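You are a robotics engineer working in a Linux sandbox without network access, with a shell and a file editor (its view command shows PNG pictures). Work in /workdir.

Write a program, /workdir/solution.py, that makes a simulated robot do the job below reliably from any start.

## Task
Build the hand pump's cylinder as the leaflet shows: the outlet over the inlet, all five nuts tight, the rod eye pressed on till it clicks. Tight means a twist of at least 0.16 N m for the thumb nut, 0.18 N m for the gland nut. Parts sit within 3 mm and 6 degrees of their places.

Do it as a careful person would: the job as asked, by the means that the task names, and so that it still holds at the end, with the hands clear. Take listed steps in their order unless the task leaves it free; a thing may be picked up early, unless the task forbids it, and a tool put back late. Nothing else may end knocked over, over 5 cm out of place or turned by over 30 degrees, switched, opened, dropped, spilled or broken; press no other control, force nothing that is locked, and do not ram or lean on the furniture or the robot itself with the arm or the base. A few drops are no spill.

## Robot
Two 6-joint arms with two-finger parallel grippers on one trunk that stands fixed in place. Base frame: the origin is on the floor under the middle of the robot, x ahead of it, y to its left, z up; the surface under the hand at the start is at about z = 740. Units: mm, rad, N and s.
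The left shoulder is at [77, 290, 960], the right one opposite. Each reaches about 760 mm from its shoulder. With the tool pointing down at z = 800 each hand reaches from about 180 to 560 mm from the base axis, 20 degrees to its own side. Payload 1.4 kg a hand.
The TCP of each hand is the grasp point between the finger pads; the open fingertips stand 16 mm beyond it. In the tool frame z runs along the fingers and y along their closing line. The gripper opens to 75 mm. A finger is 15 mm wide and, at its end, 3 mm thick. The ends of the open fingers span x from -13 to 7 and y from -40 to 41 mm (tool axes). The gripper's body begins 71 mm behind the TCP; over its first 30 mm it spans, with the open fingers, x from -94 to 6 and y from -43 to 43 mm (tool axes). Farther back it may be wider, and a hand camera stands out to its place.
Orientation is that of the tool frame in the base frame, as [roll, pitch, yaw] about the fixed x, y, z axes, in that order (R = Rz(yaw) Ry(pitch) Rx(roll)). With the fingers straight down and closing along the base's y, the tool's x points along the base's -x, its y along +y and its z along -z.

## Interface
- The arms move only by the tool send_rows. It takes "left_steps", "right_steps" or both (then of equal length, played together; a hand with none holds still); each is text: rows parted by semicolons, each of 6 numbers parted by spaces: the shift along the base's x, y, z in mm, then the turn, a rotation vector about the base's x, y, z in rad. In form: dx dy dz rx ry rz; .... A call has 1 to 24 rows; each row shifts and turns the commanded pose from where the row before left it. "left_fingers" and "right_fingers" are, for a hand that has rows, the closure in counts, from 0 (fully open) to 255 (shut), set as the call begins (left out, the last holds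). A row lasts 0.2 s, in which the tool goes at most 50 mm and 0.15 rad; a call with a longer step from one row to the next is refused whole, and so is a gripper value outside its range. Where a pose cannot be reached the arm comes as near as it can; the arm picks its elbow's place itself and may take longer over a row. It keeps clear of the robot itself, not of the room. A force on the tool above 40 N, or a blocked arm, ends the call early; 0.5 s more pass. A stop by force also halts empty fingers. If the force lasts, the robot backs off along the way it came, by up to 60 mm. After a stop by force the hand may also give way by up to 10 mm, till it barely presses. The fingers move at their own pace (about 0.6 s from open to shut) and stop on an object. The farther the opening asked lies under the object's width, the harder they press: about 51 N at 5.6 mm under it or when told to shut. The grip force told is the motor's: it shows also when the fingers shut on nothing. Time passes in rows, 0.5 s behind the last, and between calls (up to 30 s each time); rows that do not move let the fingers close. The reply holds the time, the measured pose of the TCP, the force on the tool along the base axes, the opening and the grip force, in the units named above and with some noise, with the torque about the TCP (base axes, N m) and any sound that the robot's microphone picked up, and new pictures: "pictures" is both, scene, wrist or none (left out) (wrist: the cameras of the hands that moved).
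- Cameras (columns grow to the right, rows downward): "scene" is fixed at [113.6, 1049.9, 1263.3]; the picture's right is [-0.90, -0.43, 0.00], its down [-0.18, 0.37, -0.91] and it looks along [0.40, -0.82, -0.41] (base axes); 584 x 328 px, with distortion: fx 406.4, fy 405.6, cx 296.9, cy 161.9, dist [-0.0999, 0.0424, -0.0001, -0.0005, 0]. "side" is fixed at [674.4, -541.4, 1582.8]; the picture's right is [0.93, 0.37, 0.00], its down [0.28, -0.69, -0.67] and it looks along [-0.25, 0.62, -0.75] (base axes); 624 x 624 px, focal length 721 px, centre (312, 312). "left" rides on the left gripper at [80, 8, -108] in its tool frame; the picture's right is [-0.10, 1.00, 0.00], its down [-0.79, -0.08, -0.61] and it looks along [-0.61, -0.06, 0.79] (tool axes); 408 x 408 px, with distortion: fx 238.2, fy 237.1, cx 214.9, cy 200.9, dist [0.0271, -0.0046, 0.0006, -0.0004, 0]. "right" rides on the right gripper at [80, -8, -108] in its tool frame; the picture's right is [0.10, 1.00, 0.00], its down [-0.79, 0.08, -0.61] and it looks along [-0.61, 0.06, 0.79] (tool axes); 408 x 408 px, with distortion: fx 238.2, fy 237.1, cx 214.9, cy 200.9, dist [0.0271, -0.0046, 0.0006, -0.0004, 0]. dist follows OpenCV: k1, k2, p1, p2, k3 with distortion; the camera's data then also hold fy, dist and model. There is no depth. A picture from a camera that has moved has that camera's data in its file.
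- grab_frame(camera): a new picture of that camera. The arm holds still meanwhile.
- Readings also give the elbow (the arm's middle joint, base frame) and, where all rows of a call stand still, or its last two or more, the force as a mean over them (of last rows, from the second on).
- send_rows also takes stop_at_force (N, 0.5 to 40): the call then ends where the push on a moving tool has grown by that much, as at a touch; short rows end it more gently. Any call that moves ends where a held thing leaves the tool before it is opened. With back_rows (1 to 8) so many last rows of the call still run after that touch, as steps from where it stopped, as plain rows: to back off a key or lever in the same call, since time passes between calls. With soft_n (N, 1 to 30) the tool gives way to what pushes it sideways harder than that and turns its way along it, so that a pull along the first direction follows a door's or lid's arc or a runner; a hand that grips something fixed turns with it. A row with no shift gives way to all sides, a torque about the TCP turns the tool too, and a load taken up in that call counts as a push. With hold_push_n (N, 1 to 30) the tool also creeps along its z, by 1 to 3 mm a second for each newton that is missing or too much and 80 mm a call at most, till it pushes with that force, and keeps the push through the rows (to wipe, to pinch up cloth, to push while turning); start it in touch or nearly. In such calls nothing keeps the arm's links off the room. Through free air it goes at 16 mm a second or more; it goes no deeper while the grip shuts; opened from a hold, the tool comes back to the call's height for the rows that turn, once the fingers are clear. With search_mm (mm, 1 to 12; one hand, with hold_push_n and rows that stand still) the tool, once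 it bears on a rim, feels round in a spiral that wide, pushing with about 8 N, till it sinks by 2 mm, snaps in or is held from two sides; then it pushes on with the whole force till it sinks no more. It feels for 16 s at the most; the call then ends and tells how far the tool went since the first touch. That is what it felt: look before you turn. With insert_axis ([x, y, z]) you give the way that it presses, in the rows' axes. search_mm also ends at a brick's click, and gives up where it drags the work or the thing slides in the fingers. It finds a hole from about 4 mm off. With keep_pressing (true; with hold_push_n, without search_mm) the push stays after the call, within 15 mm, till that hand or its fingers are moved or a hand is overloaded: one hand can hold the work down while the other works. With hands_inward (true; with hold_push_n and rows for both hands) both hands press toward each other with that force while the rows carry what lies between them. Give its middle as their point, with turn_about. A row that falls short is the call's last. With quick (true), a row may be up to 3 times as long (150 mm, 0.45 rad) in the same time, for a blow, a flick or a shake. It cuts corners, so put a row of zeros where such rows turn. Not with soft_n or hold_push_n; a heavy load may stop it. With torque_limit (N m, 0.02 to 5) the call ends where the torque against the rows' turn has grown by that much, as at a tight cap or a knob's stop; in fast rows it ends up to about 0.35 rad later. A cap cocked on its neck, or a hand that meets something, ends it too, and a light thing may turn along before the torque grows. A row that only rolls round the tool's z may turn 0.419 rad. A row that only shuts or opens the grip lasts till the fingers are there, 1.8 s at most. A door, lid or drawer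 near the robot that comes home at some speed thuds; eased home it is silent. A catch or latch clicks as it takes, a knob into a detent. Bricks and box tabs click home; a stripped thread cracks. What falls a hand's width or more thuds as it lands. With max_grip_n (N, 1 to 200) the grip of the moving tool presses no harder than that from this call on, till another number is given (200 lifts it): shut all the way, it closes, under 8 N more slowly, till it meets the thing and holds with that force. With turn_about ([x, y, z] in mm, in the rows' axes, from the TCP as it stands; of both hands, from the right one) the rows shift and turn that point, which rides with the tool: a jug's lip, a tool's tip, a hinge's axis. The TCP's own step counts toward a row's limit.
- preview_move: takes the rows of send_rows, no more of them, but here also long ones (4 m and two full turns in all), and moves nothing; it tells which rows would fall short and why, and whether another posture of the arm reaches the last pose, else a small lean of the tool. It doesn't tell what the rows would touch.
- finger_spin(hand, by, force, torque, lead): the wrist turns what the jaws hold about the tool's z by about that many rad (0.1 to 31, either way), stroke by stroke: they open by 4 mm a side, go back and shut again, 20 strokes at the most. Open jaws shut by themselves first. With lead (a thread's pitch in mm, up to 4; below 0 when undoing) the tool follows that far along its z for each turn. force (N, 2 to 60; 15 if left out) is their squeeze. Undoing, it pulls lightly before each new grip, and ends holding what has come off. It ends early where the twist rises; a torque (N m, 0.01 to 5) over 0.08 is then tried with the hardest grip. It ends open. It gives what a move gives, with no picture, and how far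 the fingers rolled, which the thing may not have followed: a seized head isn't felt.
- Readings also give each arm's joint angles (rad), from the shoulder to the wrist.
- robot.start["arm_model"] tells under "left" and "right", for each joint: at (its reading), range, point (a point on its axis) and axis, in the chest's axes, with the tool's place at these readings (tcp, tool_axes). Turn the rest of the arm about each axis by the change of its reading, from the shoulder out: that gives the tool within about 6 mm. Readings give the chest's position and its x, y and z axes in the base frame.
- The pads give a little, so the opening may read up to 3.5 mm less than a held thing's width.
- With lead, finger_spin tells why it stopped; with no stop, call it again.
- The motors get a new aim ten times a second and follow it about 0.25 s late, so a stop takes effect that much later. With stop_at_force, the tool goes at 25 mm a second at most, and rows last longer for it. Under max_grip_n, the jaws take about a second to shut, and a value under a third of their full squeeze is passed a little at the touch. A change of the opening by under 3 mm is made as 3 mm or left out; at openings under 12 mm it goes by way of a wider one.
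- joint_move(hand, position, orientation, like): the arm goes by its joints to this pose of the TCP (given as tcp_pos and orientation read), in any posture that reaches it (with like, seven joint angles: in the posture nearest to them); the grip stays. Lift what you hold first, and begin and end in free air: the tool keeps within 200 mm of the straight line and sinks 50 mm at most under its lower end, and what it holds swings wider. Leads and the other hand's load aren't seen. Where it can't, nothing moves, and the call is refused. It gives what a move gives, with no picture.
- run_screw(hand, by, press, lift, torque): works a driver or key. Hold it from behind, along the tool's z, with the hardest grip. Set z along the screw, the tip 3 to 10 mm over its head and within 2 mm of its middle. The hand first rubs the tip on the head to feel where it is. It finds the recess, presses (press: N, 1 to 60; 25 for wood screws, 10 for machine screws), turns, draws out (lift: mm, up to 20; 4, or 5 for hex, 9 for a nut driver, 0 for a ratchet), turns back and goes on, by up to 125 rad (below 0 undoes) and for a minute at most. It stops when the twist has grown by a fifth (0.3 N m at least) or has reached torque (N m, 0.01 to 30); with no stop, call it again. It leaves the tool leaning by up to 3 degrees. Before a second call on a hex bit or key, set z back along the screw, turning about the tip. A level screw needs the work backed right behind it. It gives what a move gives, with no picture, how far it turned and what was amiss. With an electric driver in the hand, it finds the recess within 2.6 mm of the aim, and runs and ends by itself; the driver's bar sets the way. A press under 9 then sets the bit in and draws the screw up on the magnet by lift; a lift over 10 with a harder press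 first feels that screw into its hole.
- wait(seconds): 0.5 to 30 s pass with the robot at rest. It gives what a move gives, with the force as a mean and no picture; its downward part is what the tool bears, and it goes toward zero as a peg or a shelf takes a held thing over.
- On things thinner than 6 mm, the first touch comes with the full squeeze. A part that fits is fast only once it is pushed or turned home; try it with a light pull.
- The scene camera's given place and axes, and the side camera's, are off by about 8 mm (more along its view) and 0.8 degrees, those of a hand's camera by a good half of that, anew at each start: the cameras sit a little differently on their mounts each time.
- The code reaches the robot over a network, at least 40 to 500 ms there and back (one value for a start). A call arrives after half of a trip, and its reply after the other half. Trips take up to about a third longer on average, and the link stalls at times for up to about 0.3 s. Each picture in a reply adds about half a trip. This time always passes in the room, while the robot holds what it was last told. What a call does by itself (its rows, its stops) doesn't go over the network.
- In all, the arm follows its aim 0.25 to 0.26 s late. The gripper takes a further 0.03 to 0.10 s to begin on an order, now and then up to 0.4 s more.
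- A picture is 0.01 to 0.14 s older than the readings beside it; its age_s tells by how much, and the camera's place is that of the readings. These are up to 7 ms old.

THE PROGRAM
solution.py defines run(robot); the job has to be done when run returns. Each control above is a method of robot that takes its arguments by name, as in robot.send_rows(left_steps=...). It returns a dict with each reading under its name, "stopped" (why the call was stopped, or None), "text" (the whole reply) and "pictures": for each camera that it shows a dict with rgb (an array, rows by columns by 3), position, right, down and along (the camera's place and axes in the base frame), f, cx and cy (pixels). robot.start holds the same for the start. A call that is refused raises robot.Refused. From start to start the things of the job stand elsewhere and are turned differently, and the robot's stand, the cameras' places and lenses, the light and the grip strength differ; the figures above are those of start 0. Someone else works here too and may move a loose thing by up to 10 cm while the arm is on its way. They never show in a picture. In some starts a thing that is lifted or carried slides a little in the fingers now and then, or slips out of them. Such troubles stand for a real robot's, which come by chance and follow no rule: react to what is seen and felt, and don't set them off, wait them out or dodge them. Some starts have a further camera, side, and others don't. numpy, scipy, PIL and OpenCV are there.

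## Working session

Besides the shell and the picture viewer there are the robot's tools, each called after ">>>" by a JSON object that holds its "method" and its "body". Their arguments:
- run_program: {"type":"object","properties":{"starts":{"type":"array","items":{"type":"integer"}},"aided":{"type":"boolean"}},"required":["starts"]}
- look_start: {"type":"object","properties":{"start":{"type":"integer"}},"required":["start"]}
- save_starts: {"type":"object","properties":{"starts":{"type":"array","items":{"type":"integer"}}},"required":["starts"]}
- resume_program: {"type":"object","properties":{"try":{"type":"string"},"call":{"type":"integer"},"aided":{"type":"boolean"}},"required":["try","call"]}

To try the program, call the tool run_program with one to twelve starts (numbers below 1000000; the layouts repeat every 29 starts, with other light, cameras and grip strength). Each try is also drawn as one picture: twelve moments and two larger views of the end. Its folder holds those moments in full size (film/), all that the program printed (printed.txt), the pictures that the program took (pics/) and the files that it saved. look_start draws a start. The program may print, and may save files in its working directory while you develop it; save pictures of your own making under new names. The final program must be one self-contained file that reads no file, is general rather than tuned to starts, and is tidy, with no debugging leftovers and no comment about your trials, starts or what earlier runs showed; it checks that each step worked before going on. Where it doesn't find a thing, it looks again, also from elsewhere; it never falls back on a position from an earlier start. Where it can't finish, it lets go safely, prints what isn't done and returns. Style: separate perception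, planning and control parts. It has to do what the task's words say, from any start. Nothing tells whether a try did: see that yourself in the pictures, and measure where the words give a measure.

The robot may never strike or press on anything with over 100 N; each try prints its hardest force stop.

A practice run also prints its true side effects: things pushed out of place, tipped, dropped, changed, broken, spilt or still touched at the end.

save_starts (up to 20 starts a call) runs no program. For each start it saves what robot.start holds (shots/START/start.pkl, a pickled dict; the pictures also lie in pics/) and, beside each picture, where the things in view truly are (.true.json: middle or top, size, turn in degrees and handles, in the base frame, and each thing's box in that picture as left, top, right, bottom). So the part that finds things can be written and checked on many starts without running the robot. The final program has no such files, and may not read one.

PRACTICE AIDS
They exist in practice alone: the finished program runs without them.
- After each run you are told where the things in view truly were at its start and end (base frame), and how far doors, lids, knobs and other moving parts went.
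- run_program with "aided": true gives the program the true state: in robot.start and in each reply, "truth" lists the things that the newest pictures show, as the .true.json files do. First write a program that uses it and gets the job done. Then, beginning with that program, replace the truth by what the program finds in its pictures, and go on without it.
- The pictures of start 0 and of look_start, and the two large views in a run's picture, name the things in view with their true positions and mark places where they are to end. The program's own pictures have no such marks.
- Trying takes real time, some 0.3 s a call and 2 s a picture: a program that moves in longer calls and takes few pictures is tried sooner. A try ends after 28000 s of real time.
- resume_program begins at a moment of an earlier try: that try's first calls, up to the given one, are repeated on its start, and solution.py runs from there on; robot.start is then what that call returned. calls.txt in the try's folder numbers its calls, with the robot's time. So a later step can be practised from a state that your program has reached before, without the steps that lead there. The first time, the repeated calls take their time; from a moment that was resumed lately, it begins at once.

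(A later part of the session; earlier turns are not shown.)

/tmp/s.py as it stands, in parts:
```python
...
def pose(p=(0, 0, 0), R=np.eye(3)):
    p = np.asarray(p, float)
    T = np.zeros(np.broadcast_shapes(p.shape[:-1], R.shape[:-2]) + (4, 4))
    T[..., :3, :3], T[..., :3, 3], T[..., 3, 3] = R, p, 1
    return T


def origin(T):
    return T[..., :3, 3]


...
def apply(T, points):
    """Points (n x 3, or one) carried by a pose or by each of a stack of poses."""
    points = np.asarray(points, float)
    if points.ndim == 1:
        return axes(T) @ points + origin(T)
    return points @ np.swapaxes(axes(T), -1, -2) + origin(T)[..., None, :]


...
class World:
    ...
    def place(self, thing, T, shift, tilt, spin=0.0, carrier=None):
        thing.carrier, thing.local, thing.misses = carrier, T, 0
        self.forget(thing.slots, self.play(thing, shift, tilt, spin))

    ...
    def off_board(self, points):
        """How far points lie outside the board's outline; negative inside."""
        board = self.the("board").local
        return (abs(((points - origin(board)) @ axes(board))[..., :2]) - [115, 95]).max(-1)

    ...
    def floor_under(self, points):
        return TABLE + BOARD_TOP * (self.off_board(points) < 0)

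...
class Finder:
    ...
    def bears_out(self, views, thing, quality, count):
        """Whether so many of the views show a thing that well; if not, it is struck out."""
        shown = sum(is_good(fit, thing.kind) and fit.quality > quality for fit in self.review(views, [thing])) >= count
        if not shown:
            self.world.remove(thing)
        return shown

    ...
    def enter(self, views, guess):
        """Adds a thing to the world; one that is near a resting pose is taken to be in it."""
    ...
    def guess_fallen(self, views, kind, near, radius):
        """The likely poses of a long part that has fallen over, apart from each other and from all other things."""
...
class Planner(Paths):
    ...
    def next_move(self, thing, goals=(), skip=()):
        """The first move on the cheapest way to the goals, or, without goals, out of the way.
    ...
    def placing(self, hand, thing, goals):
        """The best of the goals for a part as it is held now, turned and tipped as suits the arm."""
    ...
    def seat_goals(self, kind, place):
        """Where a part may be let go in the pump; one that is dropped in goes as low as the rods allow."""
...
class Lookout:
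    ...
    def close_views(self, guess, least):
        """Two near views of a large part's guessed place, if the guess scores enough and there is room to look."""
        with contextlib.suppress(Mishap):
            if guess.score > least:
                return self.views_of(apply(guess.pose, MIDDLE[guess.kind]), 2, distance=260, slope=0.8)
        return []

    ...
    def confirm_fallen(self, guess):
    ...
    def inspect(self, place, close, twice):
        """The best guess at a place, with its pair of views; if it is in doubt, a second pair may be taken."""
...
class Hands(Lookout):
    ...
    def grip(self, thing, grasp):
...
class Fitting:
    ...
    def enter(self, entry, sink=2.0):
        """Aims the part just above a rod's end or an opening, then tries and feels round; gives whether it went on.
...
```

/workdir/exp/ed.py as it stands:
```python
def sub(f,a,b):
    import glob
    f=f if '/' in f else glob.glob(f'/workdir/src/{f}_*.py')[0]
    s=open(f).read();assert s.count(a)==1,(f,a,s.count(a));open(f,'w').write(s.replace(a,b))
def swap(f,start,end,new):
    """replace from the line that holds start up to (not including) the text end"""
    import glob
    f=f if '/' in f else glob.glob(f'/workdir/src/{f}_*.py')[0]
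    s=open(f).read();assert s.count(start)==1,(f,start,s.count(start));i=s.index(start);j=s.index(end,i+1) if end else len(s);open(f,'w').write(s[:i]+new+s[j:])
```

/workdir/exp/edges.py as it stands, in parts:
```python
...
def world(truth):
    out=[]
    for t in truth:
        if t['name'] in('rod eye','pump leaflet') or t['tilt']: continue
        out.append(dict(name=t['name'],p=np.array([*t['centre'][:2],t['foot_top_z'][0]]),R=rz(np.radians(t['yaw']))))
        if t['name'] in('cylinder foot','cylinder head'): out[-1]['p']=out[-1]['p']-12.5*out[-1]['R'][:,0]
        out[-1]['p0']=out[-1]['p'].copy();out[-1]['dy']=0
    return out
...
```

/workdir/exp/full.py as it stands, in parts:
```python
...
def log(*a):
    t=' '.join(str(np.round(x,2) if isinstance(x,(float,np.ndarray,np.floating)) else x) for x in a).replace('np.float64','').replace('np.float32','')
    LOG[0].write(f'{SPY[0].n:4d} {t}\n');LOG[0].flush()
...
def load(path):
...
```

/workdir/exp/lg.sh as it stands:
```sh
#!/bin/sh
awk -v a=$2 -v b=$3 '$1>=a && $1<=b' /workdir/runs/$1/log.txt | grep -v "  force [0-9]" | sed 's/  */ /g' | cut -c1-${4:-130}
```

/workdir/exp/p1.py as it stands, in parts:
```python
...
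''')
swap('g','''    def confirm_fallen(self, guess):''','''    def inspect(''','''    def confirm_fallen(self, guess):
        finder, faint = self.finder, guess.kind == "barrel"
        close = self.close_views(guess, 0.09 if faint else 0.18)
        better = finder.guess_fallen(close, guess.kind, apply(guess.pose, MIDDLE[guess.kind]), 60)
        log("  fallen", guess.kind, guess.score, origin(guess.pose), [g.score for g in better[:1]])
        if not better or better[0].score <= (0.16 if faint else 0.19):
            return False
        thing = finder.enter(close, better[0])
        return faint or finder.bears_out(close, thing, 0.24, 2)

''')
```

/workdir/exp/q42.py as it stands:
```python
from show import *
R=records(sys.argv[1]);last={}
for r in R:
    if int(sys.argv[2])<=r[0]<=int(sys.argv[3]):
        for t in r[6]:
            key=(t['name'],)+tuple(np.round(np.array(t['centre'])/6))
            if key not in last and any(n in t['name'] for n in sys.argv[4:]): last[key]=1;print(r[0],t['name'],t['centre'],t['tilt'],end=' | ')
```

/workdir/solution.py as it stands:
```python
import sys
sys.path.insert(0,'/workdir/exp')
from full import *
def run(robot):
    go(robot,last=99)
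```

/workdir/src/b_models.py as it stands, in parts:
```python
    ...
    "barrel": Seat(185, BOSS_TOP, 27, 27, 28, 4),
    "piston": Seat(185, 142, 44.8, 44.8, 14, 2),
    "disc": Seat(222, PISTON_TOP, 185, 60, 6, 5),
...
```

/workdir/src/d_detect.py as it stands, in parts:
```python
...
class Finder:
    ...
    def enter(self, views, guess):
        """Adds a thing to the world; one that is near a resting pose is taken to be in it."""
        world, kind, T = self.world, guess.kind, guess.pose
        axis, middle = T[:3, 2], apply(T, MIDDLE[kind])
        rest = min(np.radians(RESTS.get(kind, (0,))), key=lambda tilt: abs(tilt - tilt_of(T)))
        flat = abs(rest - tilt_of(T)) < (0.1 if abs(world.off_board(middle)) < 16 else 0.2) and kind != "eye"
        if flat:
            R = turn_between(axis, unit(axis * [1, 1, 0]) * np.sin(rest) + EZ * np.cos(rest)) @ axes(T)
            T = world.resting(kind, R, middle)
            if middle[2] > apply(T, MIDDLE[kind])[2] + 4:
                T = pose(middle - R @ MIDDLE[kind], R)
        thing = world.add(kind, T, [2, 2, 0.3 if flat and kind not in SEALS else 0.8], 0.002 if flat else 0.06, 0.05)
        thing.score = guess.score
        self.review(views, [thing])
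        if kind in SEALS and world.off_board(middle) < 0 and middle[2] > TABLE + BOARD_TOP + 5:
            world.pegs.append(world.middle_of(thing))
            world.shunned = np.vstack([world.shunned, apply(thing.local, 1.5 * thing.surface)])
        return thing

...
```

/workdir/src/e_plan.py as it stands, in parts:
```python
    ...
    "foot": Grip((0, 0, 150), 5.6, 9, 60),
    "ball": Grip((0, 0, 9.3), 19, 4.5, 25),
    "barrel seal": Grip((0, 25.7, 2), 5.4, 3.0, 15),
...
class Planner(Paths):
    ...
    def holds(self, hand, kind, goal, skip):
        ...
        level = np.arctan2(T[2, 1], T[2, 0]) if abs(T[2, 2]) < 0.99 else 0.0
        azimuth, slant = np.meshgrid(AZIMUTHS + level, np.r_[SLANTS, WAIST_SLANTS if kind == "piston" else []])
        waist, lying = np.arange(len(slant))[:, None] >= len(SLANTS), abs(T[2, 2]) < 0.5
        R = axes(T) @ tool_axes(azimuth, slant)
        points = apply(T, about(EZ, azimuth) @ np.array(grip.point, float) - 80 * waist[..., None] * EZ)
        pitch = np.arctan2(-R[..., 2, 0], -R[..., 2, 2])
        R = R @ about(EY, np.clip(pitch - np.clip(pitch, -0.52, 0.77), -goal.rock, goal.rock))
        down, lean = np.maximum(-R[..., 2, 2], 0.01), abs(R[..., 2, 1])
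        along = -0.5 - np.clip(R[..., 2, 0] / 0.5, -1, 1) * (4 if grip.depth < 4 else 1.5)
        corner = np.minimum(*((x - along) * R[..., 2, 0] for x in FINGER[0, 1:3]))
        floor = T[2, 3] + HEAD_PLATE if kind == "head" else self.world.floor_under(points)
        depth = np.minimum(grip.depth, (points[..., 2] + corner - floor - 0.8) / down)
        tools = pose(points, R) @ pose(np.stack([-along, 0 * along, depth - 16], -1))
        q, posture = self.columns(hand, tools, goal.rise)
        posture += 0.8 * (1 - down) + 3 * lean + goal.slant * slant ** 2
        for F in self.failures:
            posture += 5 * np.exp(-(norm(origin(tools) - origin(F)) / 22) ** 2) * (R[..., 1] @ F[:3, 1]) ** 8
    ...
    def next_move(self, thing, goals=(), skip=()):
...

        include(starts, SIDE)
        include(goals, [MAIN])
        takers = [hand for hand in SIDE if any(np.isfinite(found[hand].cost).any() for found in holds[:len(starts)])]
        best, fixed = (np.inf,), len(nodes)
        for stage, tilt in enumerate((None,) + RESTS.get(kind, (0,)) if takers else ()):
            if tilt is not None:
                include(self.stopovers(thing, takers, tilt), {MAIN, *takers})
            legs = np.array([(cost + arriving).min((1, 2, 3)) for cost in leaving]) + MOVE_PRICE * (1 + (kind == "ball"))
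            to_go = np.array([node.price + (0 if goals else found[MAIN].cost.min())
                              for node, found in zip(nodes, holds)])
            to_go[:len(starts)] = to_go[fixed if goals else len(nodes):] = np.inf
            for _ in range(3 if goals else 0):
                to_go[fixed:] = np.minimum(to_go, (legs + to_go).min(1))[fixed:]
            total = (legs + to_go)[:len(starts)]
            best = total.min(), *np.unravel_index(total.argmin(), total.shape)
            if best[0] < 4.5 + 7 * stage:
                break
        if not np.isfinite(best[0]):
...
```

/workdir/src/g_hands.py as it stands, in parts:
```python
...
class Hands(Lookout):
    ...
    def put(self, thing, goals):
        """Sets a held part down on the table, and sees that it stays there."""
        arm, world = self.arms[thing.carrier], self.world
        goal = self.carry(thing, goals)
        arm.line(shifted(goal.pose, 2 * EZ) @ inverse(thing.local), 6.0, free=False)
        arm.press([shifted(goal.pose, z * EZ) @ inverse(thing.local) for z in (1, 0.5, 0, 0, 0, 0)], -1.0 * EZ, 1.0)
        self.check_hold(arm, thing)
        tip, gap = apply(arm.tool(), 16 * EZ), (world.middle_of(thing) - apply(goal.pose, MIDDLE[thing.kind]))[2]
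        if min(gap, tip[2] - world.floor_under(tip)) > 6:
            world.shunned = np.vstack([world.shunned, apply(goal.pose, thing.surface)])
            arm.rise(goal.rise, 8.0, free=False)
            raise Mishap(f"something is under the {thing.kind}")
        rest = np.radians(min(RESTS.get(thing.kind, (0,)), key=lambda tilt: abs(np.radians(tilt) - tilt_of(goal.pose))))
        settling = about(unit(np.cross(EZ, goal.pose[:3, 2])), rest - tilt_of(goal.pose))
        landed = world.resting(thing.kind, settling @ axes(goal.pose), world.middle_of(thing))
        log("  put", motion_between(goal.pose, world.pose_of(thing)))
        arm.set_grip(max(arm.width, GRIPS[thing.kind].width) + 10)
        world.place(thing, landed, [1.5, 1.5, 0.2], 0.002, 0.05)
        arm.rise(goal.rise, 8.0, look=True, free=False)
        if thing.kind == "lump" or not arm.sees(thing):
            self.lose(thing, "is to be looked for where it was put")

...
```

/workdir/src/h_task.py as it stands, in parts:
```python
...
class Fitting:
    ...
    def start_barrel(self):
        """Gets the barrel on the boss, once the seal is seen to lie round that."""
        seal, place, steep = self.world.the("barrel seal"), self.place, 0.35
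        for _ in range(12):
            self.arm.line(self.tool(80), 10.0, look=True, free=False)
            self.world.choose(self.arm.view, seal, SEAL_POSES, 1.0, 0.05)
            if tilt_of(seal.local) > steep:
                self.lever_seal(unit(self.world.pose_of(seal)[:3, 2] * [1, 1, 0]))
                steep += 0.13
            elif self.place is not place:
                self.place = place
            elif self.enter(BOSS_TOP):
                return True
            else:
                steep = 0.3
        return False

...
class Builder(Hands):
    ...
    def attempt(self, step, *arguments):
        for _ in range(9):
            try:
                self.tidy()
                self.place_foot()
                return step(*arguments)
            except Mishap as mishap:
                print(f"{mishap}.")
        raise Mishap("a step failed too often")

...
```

```bash
cd /workdir/exp && export OMP_NUM_THREADS=1 && ./lg.sh 044_start54 199 321 110 | grep -v "miss\|hover\|width" | awk 'NR<26 || NR>38' | head -44; ./lg.sh 044_start59 921 950 130 | grep -v miss; ./lg.sh 044_start60 280 295 130;  ./lg.sh 044_start50 775 790 130
```

```text
 199 released ((0.59), (0.4), 166) [-0.03 0.08 28.68]
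 199 ===== 3 fit ('piston',) 623.9
 199 move piston left [ 3.68 50. 0.34] from [688.24 225.9 740.13] 0 to None
 204 held ((0.84), (3.3), 76) [ 1.97 -0.26 -1.57 0. 0.01 -0. ] 9.0
 215 line [ -2.39 7.57 143.18] [ 0.3 -0.7] [-0.1, -0.5, 2.3] 9.0 
 216 press [ -2.96 6.88 143.15] [ 0.3 -1. ] [-0.7, 0.5, 2.5] 9.0 
 217 drive [ -1.92 3.76 143.22] [ 0.6 -0.7] [-0.5, 0.8, 2.3] 9.0 
 218 drive [ -0.33 1.5 143.23] [ 0.3 -0.4] [-0.1, 0.6, 2.1] 9.0 
 228 line [ -0.08 4.75 142.98] [-0. -0.8] [0.9, -1.1, 1.1] 9.0 
 229 press [ -0.1 7.89 143.25] [ 0.2 -1.5] [-0.9, 0.7, 4.9] 9.0 
 230 drive [ -0.25 2.41 143.46] [ 0. -0.3] [-2.5, 0.5, 0.6] 9.0 
 231 drive [ -0.37 4.2 143.18] [ 0.1 -0.7] [1.3, -1.1, 0.9] 9.0 
 241 line [ -0.84 4.86 143.21] [ 0.1 -0.8] [0.5, -0.4, 1.9] 9.0 
 242 press [ -1.28 12.02 142.72] [ 0.2 -2. ] [-2.1, 0.3, 8.3] 9.0 
 243 drive [ -0.36 2.41 143.12] [-0.1 -0.4] [-1.5, 0.4, 0.0] 9.0 
 244 drive [ -0.89 3.28 143.21] [ 0.2 -0.5] [2.2, 0.9, 1.0] 9.0 
 254 line [ 3.45 8.76 143.41] [-0.1 -1.2] [1.0, -0.3, 1.2] 9.0 
 255 press [ 3.56 13.77 143.37] [-0.1 -2.3] [-1.6, 0.1, 9.6] 9.0 
 257 drive [ -0.49 4.91 143.31] [ 0.3 -0.9] [1.4, 0.1, 1.5] 9.0 
 258 drive [ 0.7 4.7 143.25] [ 0.4 -0.8] [0.9, 0.6, 0.2] 9.0 
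 262 line [ 2.61 2.39 142.83] [-0.2 -0.8] [0.4, 0.7, 1.8] 9.0 
 263 press [ 3.81 11.79 141.91] [-0.6 -1.8] [-2.5, 1.1, 10.3] 9.0 
 265 drive [ 2.36 6.88 143.11] [-0.2 -1.1] [0.3, 1.1, 1.8] 9.0 
 266 drive [ 2.27 4.01 143.17] [-0.1 -0.8] [1.2, 0.1, 0.1] 9.0 
 279 line [ 0.57 9.14 143.46] [-0.1 -1.1] [0.0, -0.1, 1.3] 9.0 
 315 press [-0.33 -0.9 92.33] [-0.1 0.4] [2.0, -0.2, 0.9] 9.0 
 316 press [-0.74 -0.31 76.67] [-0.1 0. ] [-0.6, 0.2, -0.9] 9.0 
 317 press [-0.18 -1.06 58.32] [0. 0.2] [0.4, -0.1, 0.4] 9.0 
 318 press [-0.23 -0.7 45.41] [0.1 0.3] [0.7, 0.5, 4.5] 9.0 
 321 released ((0.77), (1.5), 90) [-0.2 -0.02 44.66]
 321 ===== 4 fit ('disc',) 889.4
 321 move disc right [ 5.37 10. 0.39] from [ 529.49 -211.12 760.55] 0 to [358. 24. 740.]
 921 released ((0.68), (1.2), 54) [ 0.06 -0.36 181.62]
 921 ===== 20 fit ('eye',) 2319.9
 921 move lump right [ 4.24 -10. 2.33] from [ 238.14 -180.64 746. ] 0 to [358. -96. 752.]
 925 hover lump None
 928 width 33.3
 929 held None [0. 0. 0. 0. 0. 0.] 33.3
 933 !! something is under the lump.
 937 !! something is under the lump.
 941 !! something is under the lump.
 944 put [-1.81 0.25 5.57 -0. 0. 0. ]
 946 !! the lump is to be looked for where it was put.
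 282 moved foot [ 1.44 5.32 -0.73 0.01 -0. 0.01] 0.43 18.35 0.66
 282 stroke 162.87 3.54 [0.03, -0.05, 0.05] [0.6, -0.1, 4.3] 22.1 [0.41 5.01 0.01] [0. 0.19]
 286 stroke 162.85 3.55 [0.02, -0.08, 0.05] [-0.3, -1.2, 4.5] 21.8 [-0.44 -0.82 0.01] [-0.07 0.21]
 289 moved foot [ 2.81 -6.32 1.03 -0.01 0. 0.06] 0.37 6.82 0.61
 289 !! the thumb nut is not between the fingers.
 289 spanner 0.0 3.75
 292 miss [-0.2 -0.46 1.07] 0
 775 ===== 15 fit ('gland seal',) 2009.3
 775 move gland seal left [ 5.1 30. 1.28] from [ 500.23 -108.03 759.84] 0 to None
 776 hover gland seal ((0.91), (0.3), 57)
 778 miss [-0.39 -0.17 -0.59] 0
 779 width 18.7
 780 held ((0.65), (0.5), 50) [-0.42 0. -0.23 -0. 0. 0. ] 18.7
 780 !! the gland seal cannot be placed as it is held.
 783 put [-0.41 0.92 8.04 0. 0. -0. ]
 785 gone gland seal
```

```bash
cd /workdir/exp && export OMP_NUM_THREADS=1 && ./lg.sh 044_start60 262 322 130 | grep -v miss;  ./lg.sh 044_start50 785 800 130; python q42.py 044_start50 775 800 "gland seal"; python q42.py 044_start60 245 322 "foot";python show.py 044_start60 274:thumb_nut:100 282:thumb_nut:100 286:thumb_nut:100 289:thumb_nut:100
```

```text
 262 press [ 33.92 32.79 168.47] [0.4 0.4] [1.1, 0.1, 6.0] 21.4 
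 263 drive [ 36.42 32.87 168.41] [-0.6 0. ] [-0.5, -0.8, -1.2] 21.4 
 264 drive [ 34.29 34.56 163.17] [0.2 0.5] [-2.8, 0.0, -0.7] 21.4 
 267 released ((0.86), (0.3), 59) [ 34.11 34.03 163.55]
 267 ===== 7 run down ('thumb nut', 0) 731.7
 267 spanner 0.0 3.58
 274 moved foot [ 3.68 2.1 0.29 0. -0.01 0.01] 0.59 42.93 0.63
 274 stroke 163.4 3.55 [-0.02, -0.13, 0.03] [1.4, -0.2, 2.6] 21.8 [2.95 1.93 0.01] [0.05 0.27]
 278 stroke 163.03 3.54 [-0.02, -0.08, 0.01] [0.3, -0.9, 4.0] 22.1 [-0.34 -0.22 0. ] [0.02 0.24]
 282 moved foot [ 1.44 5.32 -0.73 0.01 -0. 0.01] 0.43 18.35 0.66
 282 stroke 162.87 3.54 [0.03, -0.05, 0.05] [0.6, -0.1, 4.3] 22.1 [0.41 5.01 0.01] [0. 0.19]
 286 stroke 162.85 3.55 [0.02, -0.08, 0.05] [-0.3, -1.2, 4.5] 21.8 [-0.44 -0.82 0.01] [-0.07 0.21]
 289 moved foot [ 2.81 -6.32 1.03 -0.01 0. 0.06] 0.37 6.82 0.61
 289 !! the thumb nut is not between the fingers.
 289 spanner 0.0 3.75
 296 stroke 162.09 3.73 [-0.01, -0.13, 0.03] [0.9, -0.3, 2.6] 22.1 [-0.67 -0.26 0.01] [-0.18 0.19]
 300 stroke 161.27 3.71 [-0.03, -0.13, 0.06] [2.5, -1.2, 3.4] 21.8 [-0.19 0.03 0. ] [-0.18 0.2 ]
 304 stroke 160.54 3.71 [-0.03, -0.05, 0.05] [1.1, -0.8, 4.1] 21.8 [-0.06 -0.06 -0. ] [-0.17 0.22]
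 308 stroke 159.97 3.72 [0.0, -0.12, 0.01] [2.3, -0.9, 0.0] 22.1 [-0.02 -0.02 -0. ] [-0.16 0.22]
 312 stroke 159.67 3.72 [0.03, -0.1, 0.03] [1.5, -1.4, 0.9] 21.8 [-0.03 -0.09 0. ] [-0.2 0.22]
 316 stroke 159.11 3.71 [-0.04, -0.08, 0.04] [0.6, 0.4, 1.9] 22.1 [-0.07 -0.06 0. ] [-0.21 0.26]
 320 stroke 158.72 3.71 [-0.01, -0.09, 0.06] [0.6, 0.1, 1.2] 21.8 [-0.03 0. 0. ] [-0.24 0.27]
 322 ===== 8 fit ('thumb nut', 2) 852.0
 322 move thumb nut left [2.12 0. 0.17] from [371.44 85.36 740.08] 0 to None
 785 gone gland seal
 792 spot [474. 242. 752.] [('gland seal', (0.78), 1)]
 792 move gland seal left [ 2.97 10. 0.69] from [477.16 242.41 740.23] 0 to None
 793 hover gland seal ((0.93), (0.1), 54)
 795 miss [ 0.19 -0.32 0.39] 0
 797 width 18.5
 798 held ((0.86), (1.8), 49) [-0.86 0.04 -0.38 0. 0. -0. ] 18.5
775 gland seal [497.0, -104.0, 762.0] 0 | 780 gland seal [495.0, -104.0, 791.0] 0 | 781 gland seal [475.0, 245.0, 773.0] 0 | 785 gland seal [475.0, 246.0, 742.0] 0 | 798 gland seal [473.0, 242.0, 774.0] 0 | 799 gland seal [297.0, 101.0, 961.0] 1 | 245 cylinder foot [383.0, 349.0, 824.0] 0 | 289 cylinder foot [389.0, 348.0, 824.0] 0 | 
```

View /workdir/v/a.png

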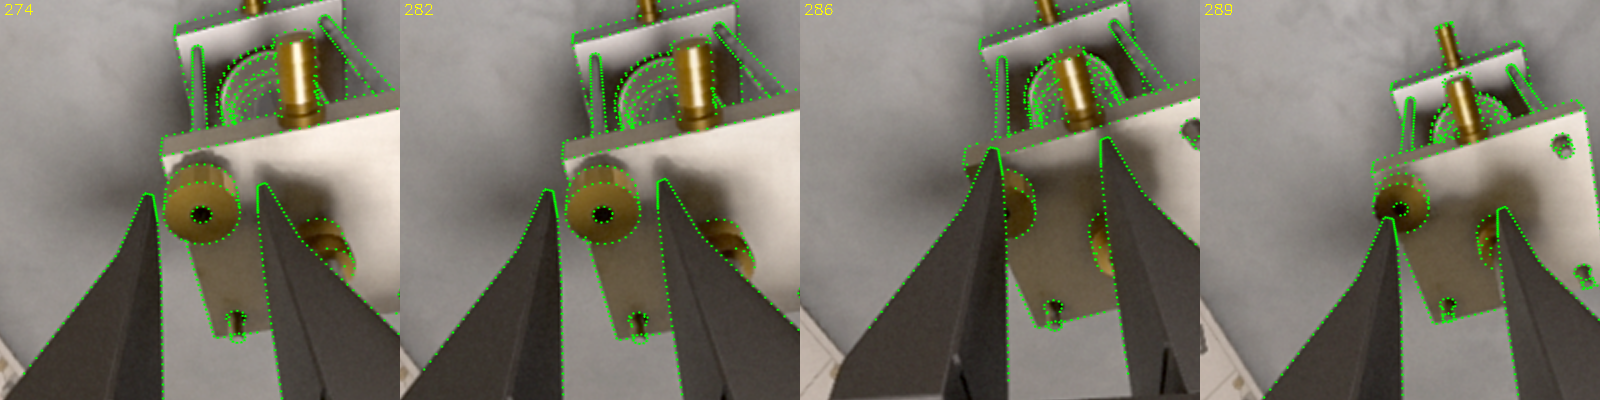

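```bash
cd /workdir/exp && export OMP_NUM_THREADS=1 && for d in ../runs/04[0124]_*; do n=$(grep -c "slipped out\|turned in the f\|left the fingers" $d/log.txt); if [ $n -gt 0 ]; then echo -n "$(basename $d) ($(tail -1 $d/log.txt | awk '{print $1}')): "; grep "slipped out\|turned in the f\|left the fingers" $d/log.txt | sed 's/!! the //; s/ slipped out of the fingers.//; s/  */ /g' | tr '\n' ';'; echo; fi; done; echo; grep -h '!!' ../runs/04[24]_*/log.txt | sed 's/^ *[0-9]* !! //' | cut -c1-60 | sort | uniq -c | sort -rn | awk '{$1=$1};1' | tr '\n' ';'; echo; grep "is not where it was" ../runs/04[24]_*/log.txt | cut -c9-70 | tr '\n' ';'
```

```text
041_start23 (1061):  304 head;
041_start24 (1247): 1072 gland nut;
041_start26 (818):  326 barrel; 339 barrel;
041_start27 (310):  225 barrel;
042_start20 (1107):  71 thumb nut; 149 barrel seal; 874 gland nut; 893 gland nut;
042_start27 (958):  292 thumb nut;
042_start43 (816):  368 thumb nut; 530 thumb nut;
044_start53 (1098):  508 thumb nut;
044_start57 (1227):  112 barrel; 351 thumb nut has turned in the fingers.; 353 thumb nut;
044_start60 (1060):  757 gland nut; 781 gland nut;1007 lump;

7 the lump is to be looked for where it was put.;6 the thumb nut slipped out of the fingers.;5 something is under the disc.;4 the thumb nut is not where it was.;4 the gland nut slipped out of the fingers.;4 no buffer was found.;4 no ball was found.;3 the head is not yet home.;3 the buffer is to be looked for where it was drawn.;3 something is under the lump.;3 no gland seal was found.;2 the left arm was stopped on its way: stopped in row 6 (left;2 the left arm was stopped on its way: out of reach.;2 the head does not go down.;2 the disc is not where it was.;2 the buffer was not gripped.;2 the buffer is not yet home.;2 the buffer does not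 go down.;2 no clear path for the left arm.;1 the thumb nut lies the other way round.;1 the thumb nut is to be looked for where it was put.;1 the thumb nut is not between the fingers.;1 the thumb nut has turned in the fingers.;1 the thumb nut cannot be placed as it is held.;1 the right arm was stopped on its way: stopped in row 8 (righ;1 the right arm was stopped on its way: stopped in row 7 (righ;1 the right arm was stopped on its way: stopped in row 6 (righ;1 the piston does not go on.;1 the lump slipped out of the fingers.;1 the left arm was stopped on its way: stopped in row 9 (left;1 the left arm was stopped on its way: stopped in row 8 (left;1 the left arm was stopped on its way: stopped in row 5 (left;1 the left arm was stopped on its way: stopped in row 18 (left;1 the head was stopped on its way in: stopped in row 1 (left h;1 the head is not where it was.;1 the gland seal is not where it was.;1 the gland seal cannot be placed as it is held.;1 the gland nut is not where it was.;1 the eye is not where it was.;1 the buffer is not where it was.;1 the barrel was not found.;1 the barrel slipped out of the fingers.;1 the barrel seal was not gripped.;1 the barrel seal slipped out of the fingers.;1 the barrel is not where it was.;1 the barrel does not go down.;1 the ball was not gripped.;1 something is under the thumb nut.;
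042_start26/log.txt: 414 !! the thumb nut is not where it was.;042_start27/log.txt: 214 !! the disc is not where it was.;042_start32/log.txt: 282 !! the head is not where it was.;042_start32/log.txt: 946 !! the buffer is not where it was.;042_start33/log.txt: 304 !! the thumb nut is not where it was.;042_start34/log.txt: 993 !! the eye is not where it was.;042_start43/log.txt: 219 !! the disc is not where it was.;042_start44/log.txt: 311 !! the thumb nut is not where it was.;042_start51/log.txt: 114 !! the gland nut is not where it was.;044_start57/log.txt: 147 !! the barrel is not where it was.;044_start57/log.txt: 793 !! the gland seal is not where it was;044_start68/log.txt: 417 !! the thumb nut is not where it was.;
```

```bash
cd /workdir/exp && export OMP_NUM_THREADS=1 && cp -r ../src ../old/src_044 && cat > p2.py <<'E'
from ed import *
sub('d','''            if middle[2] > apply(T, MIDDLE[kind])[2] + 4:
''','''            may_be_raised = kind in SEALS or (kind != "ball" and world.off_board(middle) < 0)
            if may_be_raised and middle[2] > apply(T, MIDDLE[kind])[2] + 4:
''')
sub('b','Seat(185, 142, 44.8, 44.8, 14, 2)','Seat(185, 142, 44.8, 44.8, 14, 6)')
sub('g','if min(gap, tip[2] - world.floor_under(tip)) > 6:','if min(gap, tip[2] - world.floor_under(tip)) > 6 and thing.kind != "lump":')
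swap('g','''    def confirm_fallen(self, guess):''','''    def inspect(''','''    def confirm_fallen(self, guess):
        finder, least = self.finder, 0.08 if guess.kind == "barrel" else 0.18
        close = self.close_views(guess, least)
        better = finder.guess_fallen(close, guess.kind, apply(guess.pose, MIDDLE[guess.kind]), 60)
        log("  fallen", guess.kind, guess.score, origin(guess.pose), [g.score for g in better[:1]])
        if not better or better[0].score <= least + 0.01:
            return False
        thing = finder.enter(close, better[0])
        return better[0].score > 2 * least or finder.bears_out(close, thing, 0.24, 2)

''')
sub('h','for _ in range(9):\n            try:','for _ in range(12):\n            try:')
sub('e','"ball": Grip((0, 0, 9.3), 19, 4.5, 25)','"ball": Grip((0, 0, 9.3), 19, 6, 20)')
sub('e','* (4 if grip.depth < 4 else 1.5)','* (4 if grip.depth < 4 else 1.5) * (kind != "ball")')
sub('e','''            legs = np.array([(cost + arriving).min((1, 2, 3)) for cost in leaving]) + MOVE_PRICE * (1 + (kind == "ball"))
''','''            legs = np.array([(cost + arriving).min((1, 2, 3)) for cost in leaving])
            legs += MOVE_PRICE * (2 if kind == "ball" else 1)
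''')
E
PYTHONPATH=. python p2.py; grep -h "move piston" ../runs/04[0124]_*/log.txt | sed 's/  */ /g' | awk '{print $6,$7,$8}' | tr '\n' ';' | cut -c1-900; echo; cat mock.py | head -45
```

```text
1.61 10. 0.03];2.32 30. 0.12];2.24 20. 0.08];3.35 45. 0.31];1.67 20. 0.09];2.57 30. 0.35];1.71 20. 0.07];2.25 20. 0.07];2.11 20. 0.09];2.36 30. 0.16];3.69 50. 0.35];2.33 30. 0.14];1.67 20. 0.09];2.3 30. 0.11];2.19 20. 0.06];3.31 45. 0.27];2.32 30. 0.13];2.31 30. 0.13];1.68 20. 0.07];2.33 30. 0.12];2.24 20. 0.1;2.06 20. 0.08];2.33 30. 0.12];3.42 45. 0.41];2.08 20. 0.08];1.72 20. 0.07];2.24 20. 0.07];2.58 30. 0.35];2.12 20. 0.09];2.33 30. 0.14];3.68 50. 0.34];2.34 30. 0.14];2.35 30. 0.14];4.06 50. 0.67];2.36 30. 0.14];2.15 20. 0.08];2.31 30. 0.13];2.61 30. 0.4;2.31 20. 0.08];

"""runs all steps on a blind ideal robot, to catch errors of code"""
import full,lib,sys
from full import *
class Fake:
    Refused=KeyError
    def __init__(s,job): s.job=job;s.T={h:a.aim for h,a in job.arms.items()};s.w={h:75. for h in SIDE};s.start={};s.rows=0
    def reply(s,stop=None):
        o={'text':'','stopped':stop,'clock':s.rows*.2}
        for h in SIDE: o.update({h+'_tcp_pos':origin(s.T[h]),h+'_orientation':Rotation.from_matrix(axes(s.T[h])).as_euler('xyz'),h+'_grip_width':s.w[h],h+'_force':[0,0,0],h+'_wrist_torque':[0,0,0]})
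        return o
    def send_rows(s,**k):
        W=s.job.world;stop=None
        for h in SIDE:
            for r in k.get(h+'_steps','').split(';'):
                if r: s.T[h]=nudged(s.T[h],np.array(r.split(),float));s.rows+=1
            if h+'_fingers' in k:
                s.w[h]=75*(1-k[h+'_fingers']/255)
                if s.w[h]==0:
                    tip=apply(W.pose_of(h),10*EZ);t=min((t for t in W.things if t.kind in GRIPS and ('nut' in t.kind or not isinstance(t.carrier,Thing))),key=lambda t:abs(norm(apply(W.pose_of(t),GRIPS[t.kind].point[2]*EZ)-tip)-{'foot':48,'barrel seal':25}.get(t.kind,0)));t=(W.held_by(h)+[t])[0];s.w[h]=GRIPS[t.kind].width;s.t=t
        if 'torque_limit' in k:
            if s.t.local[2,3]>W.the('head').local[2,3]+NUT_SEATS[s.t.kind]: s.t.local=shifted(s.t.local,-.9*EZ)
            else: stop='the torque grew';s.T['left']=s.last
        s.last=s.T['left'];s.rows+=4
        o=s.reply(stop)
        if stop: o['text']='commanded pose is now the measured'
        if any(t.kind=='eye' and W.pose_of(t)[2,3]<935 and W.pose_of(t)[2,3]>925 for t in W.held_by('left')): o['text']='heard: click'
        return o
Fake.joint_move=lambda s,**k:s.reply()
n,k,job=load(sys.argv[1]);W=job.world
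if len(W.arms['left'].values)==36:
    N=World(MOUNTS);N.readings,N.fixtures,N.table_room,N.pegs=W.readings,W.fixtures,W.table_room,W.pegs
    for h in SIDE: N.arms[h].values[:36]=W.arms[h].values;job.arms[h].world=N;job.arms[h].model=N.arms[h]
    for t in W.things: N.add(t.kind,t.local,1,.01)
    job.world=job.planner.world=job.finder.world=N;job.strictness=1
spy=SPY[0]=Spy(Fake(job));LOG[0]=open('/tmp/mocklog.txt','w');Arm.sees=lambda s,t:True;lib.load_friction=lambda h,q:0*q;lib.STIFFNESS=STIFFNESS*1e3;World.choose=World.reverse=lambda *a:None
Lookout.find_foot=lambda s:None
for a in job.arms.values(): a.robot=spy;a.lead*=0;a.model.values[a.model.BACKLASH]=0
for verb,f,a in job.steps()[k:]:
    job.attempt(f,*a);print(verb,a[0],spy.n,int(spy.clock),end='; ')
job.withdraw()
```

```bash
cd /workdir/exp && export OMP_NUM_THREADS=1 && cat > q48.py <<'E'
from full import *
lib.log=lambda *a:None
def cks(run): return sorted(glob.glob(run+'/ck_*.pkl'),key=lambda p:int(p.split('_')[-1][:-4]))
for run in sorted(glob.glob('../runs/04[24]_*'))[int(sys.argv[1])::2]:
    C=cks(run)
    if len(C)<2: continue
    j0=load(C[0])[2];job=load(C[1])[2];W,P=job.world,job.planner;W.place(W.the('ball'),j0.world.the('ball').local,1,0);out=[]
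    for kind in ('ball','piston'):
      t=W.the(kind)
      for _ in range(4):
        try: g,st=P.next_move(t,P.seat_goals(kind,np.zeros(3)))
        except Mishap as e: out.append(str(e));break
        out.append(f"{kind[0]}{g.hand[0]} {P.dbg[0]:.1f} s{P.dbg[1]:.0f}"+(f" {apply(g.hold,MIDDLE[kind])[[0,2]].round(1)}" if kind=='ball' else ''))
        if not st:
            if kind=='ball':
                W.place(t,pose(apply(g.hold,MIDDLE[kind])+MIDDLE[kind],FINGERS_DOWN),1,0,0,MAIN);out.append(f"z{P.placing(MAIN,t,P.seat_goals(kind,np.zeros(3))).pose[2,3]-740:.0f}");W.place(t,pose(23*EZ),1,0,0,W.the('foot'))
            break
        t.local=st.pose
    print(run[-2:],'; '.join(out))
E
python q48.py 0 & python q48.py 1; wait; cd ..; python build.py; head -40 solution.py
```

```text
20 bl 6.4 s20 [-0.5 10.1]; z54; pl 2.8 s20
27 bl 6.9 s10 [-0.5 10.1]; z87; pl 4.5 s45; pl 2.5 s20
33 bl 6.9 s30 [-0.4 10.1]; z54; pl 3.0 s20
40 bl 6.6 s20 [-0.5 10.1]; z54; pl 2.7 s20
44 bl 8.2 s45 [-0.4 10.1]; z54; pl 3.1 s20
48 bl 7.1 s20 [-0.5 10.1]; z87; pl 2.6 s20
50 bl 7.4 s10 [-0.5 10.1]; z86; pl 3.1 s20
53 br 9.7 s0 [-0.5 10.1]; bl 6.3 s10 [-0.5 10.1]; z53; pl 3.4 s30
57 bl 7.6 s50 [-0.4 10.1]; z54; pl 3.0 s20
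59 bl 8.6 s50 [-0.4 10.1]; z87; pl 5.3 s57; pl 3.0 s20
64 bl 6.2 s0 [-0.5 10.1]; z54; pl 2.6 s20
66 bl 6.2 s0 [-0.5 10.1]; z53; pl 3.7 s20
26 bl 6.2 s10 [-0.5 10.1]; z54; pl 2.7 s20
32 br 10.0 s0 [-0.5 10.1]; bl 6.6 s20 [-0.5 10.1]; z87; pl 2.9 s20
34 bl 6.6 s30 [-0.4 10.1]; z87; pl 3.4 s30
43 bl 7.0 s20 [-0.5 10.1]; z53; pl 2.5 s20
46 br 15.4 s38 [-0.4 10.1]; bl 11.4 s0 [-0.5 10.1]; z87; pl 4.8 s50; pl 2.7 s20
51 br 9.7 s0 [-0.5 10.1]; bl 6.2 s0 [-0.5 10.1]; z54; pl 2.8 s20
52 br 10.7 s45 [-0.4 10.1]; bl 6.3 s10 [-0.5 10.1]; z54; pl 2.6 s20
54 br 10.1 s30 [-0.4 10.1]; bl 6.3 s0 [-0.5 10.1]; z87; pl 5.2 s50; pl 3.1 s20
60 bl 6.3 s0 [-0.5 10.1]; z87; pl 3.4 s20
65 bl 7.3 s38 [-0.4 10.1]; z53; pl 3.1 s20
68 br 10.7 s10 [-0.5 10.1]; bl 7.2 s0 [-0.5 10.1]; z87; pl 2.8 s20
unused local surface step
unused local edges eye
undefined set() long [] lines 2937
"""Builds the hand pump's cylinder from its loose parts.

Sections: geometry and kinematics; models of the parts and the hand; perception
(one filter for the arms' errors and the parts' poses, and the search for parts);
planning (clearance, paths, grasps); control (soft-joint motion); the task's steps.
Units are mm, rad, N and s, and poses are 4 x 4 matrices in the base frame.
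"""
import contextlib
import itertools
from collections import namedtuple
from functools import lru_cache

import cv2
import numpy as np
from scipy import ndimage
from scipy.optimize import least_squares
from scipy.sparse.csgraph import shortest_path
from scipy.spatial import ConvexHull, KDTree
from scipy.spatial.transform import Rotation

# ======================================================================================
# Geometry and kinematics
# ======================================================================================

EX, EY, EZ = np.eye(3)
TABLE, CELL = 740.0, 2.0
GRID = np.stack(np.meshgrid(np.arange(130, 900, CELL), np.arange(-600, 760, CELL), TABLE, indexing="ij"), -1)[:, :, 0]
SIDE, OTHER = {"left": 1, "right": -1}, {"left": "right", "right": "left"}
JOINT_LOW = np.array([-2.583, -1.536, 0.035, -1.536, 0.035, -2.059]) + 0.105
JOINT_HIGH = np.array([3.019, 2.059, 3.054, 1.536, 3.107, 2.059]) - 0.105
FINGERS_DOWN = np.diag([-1.0, 1.0, -1.0])
UPPER_ARM, FOREARM, WRIST_DROP = 264.0, np.array([245.0, 0.0, 60.0]), 74.0
WRIST_TO_TCP = np.array([-44.0, 0.0, -166.3])


def norm(v):
    return np.linalg.norm(v, axis=-1)


def unit(v):
```

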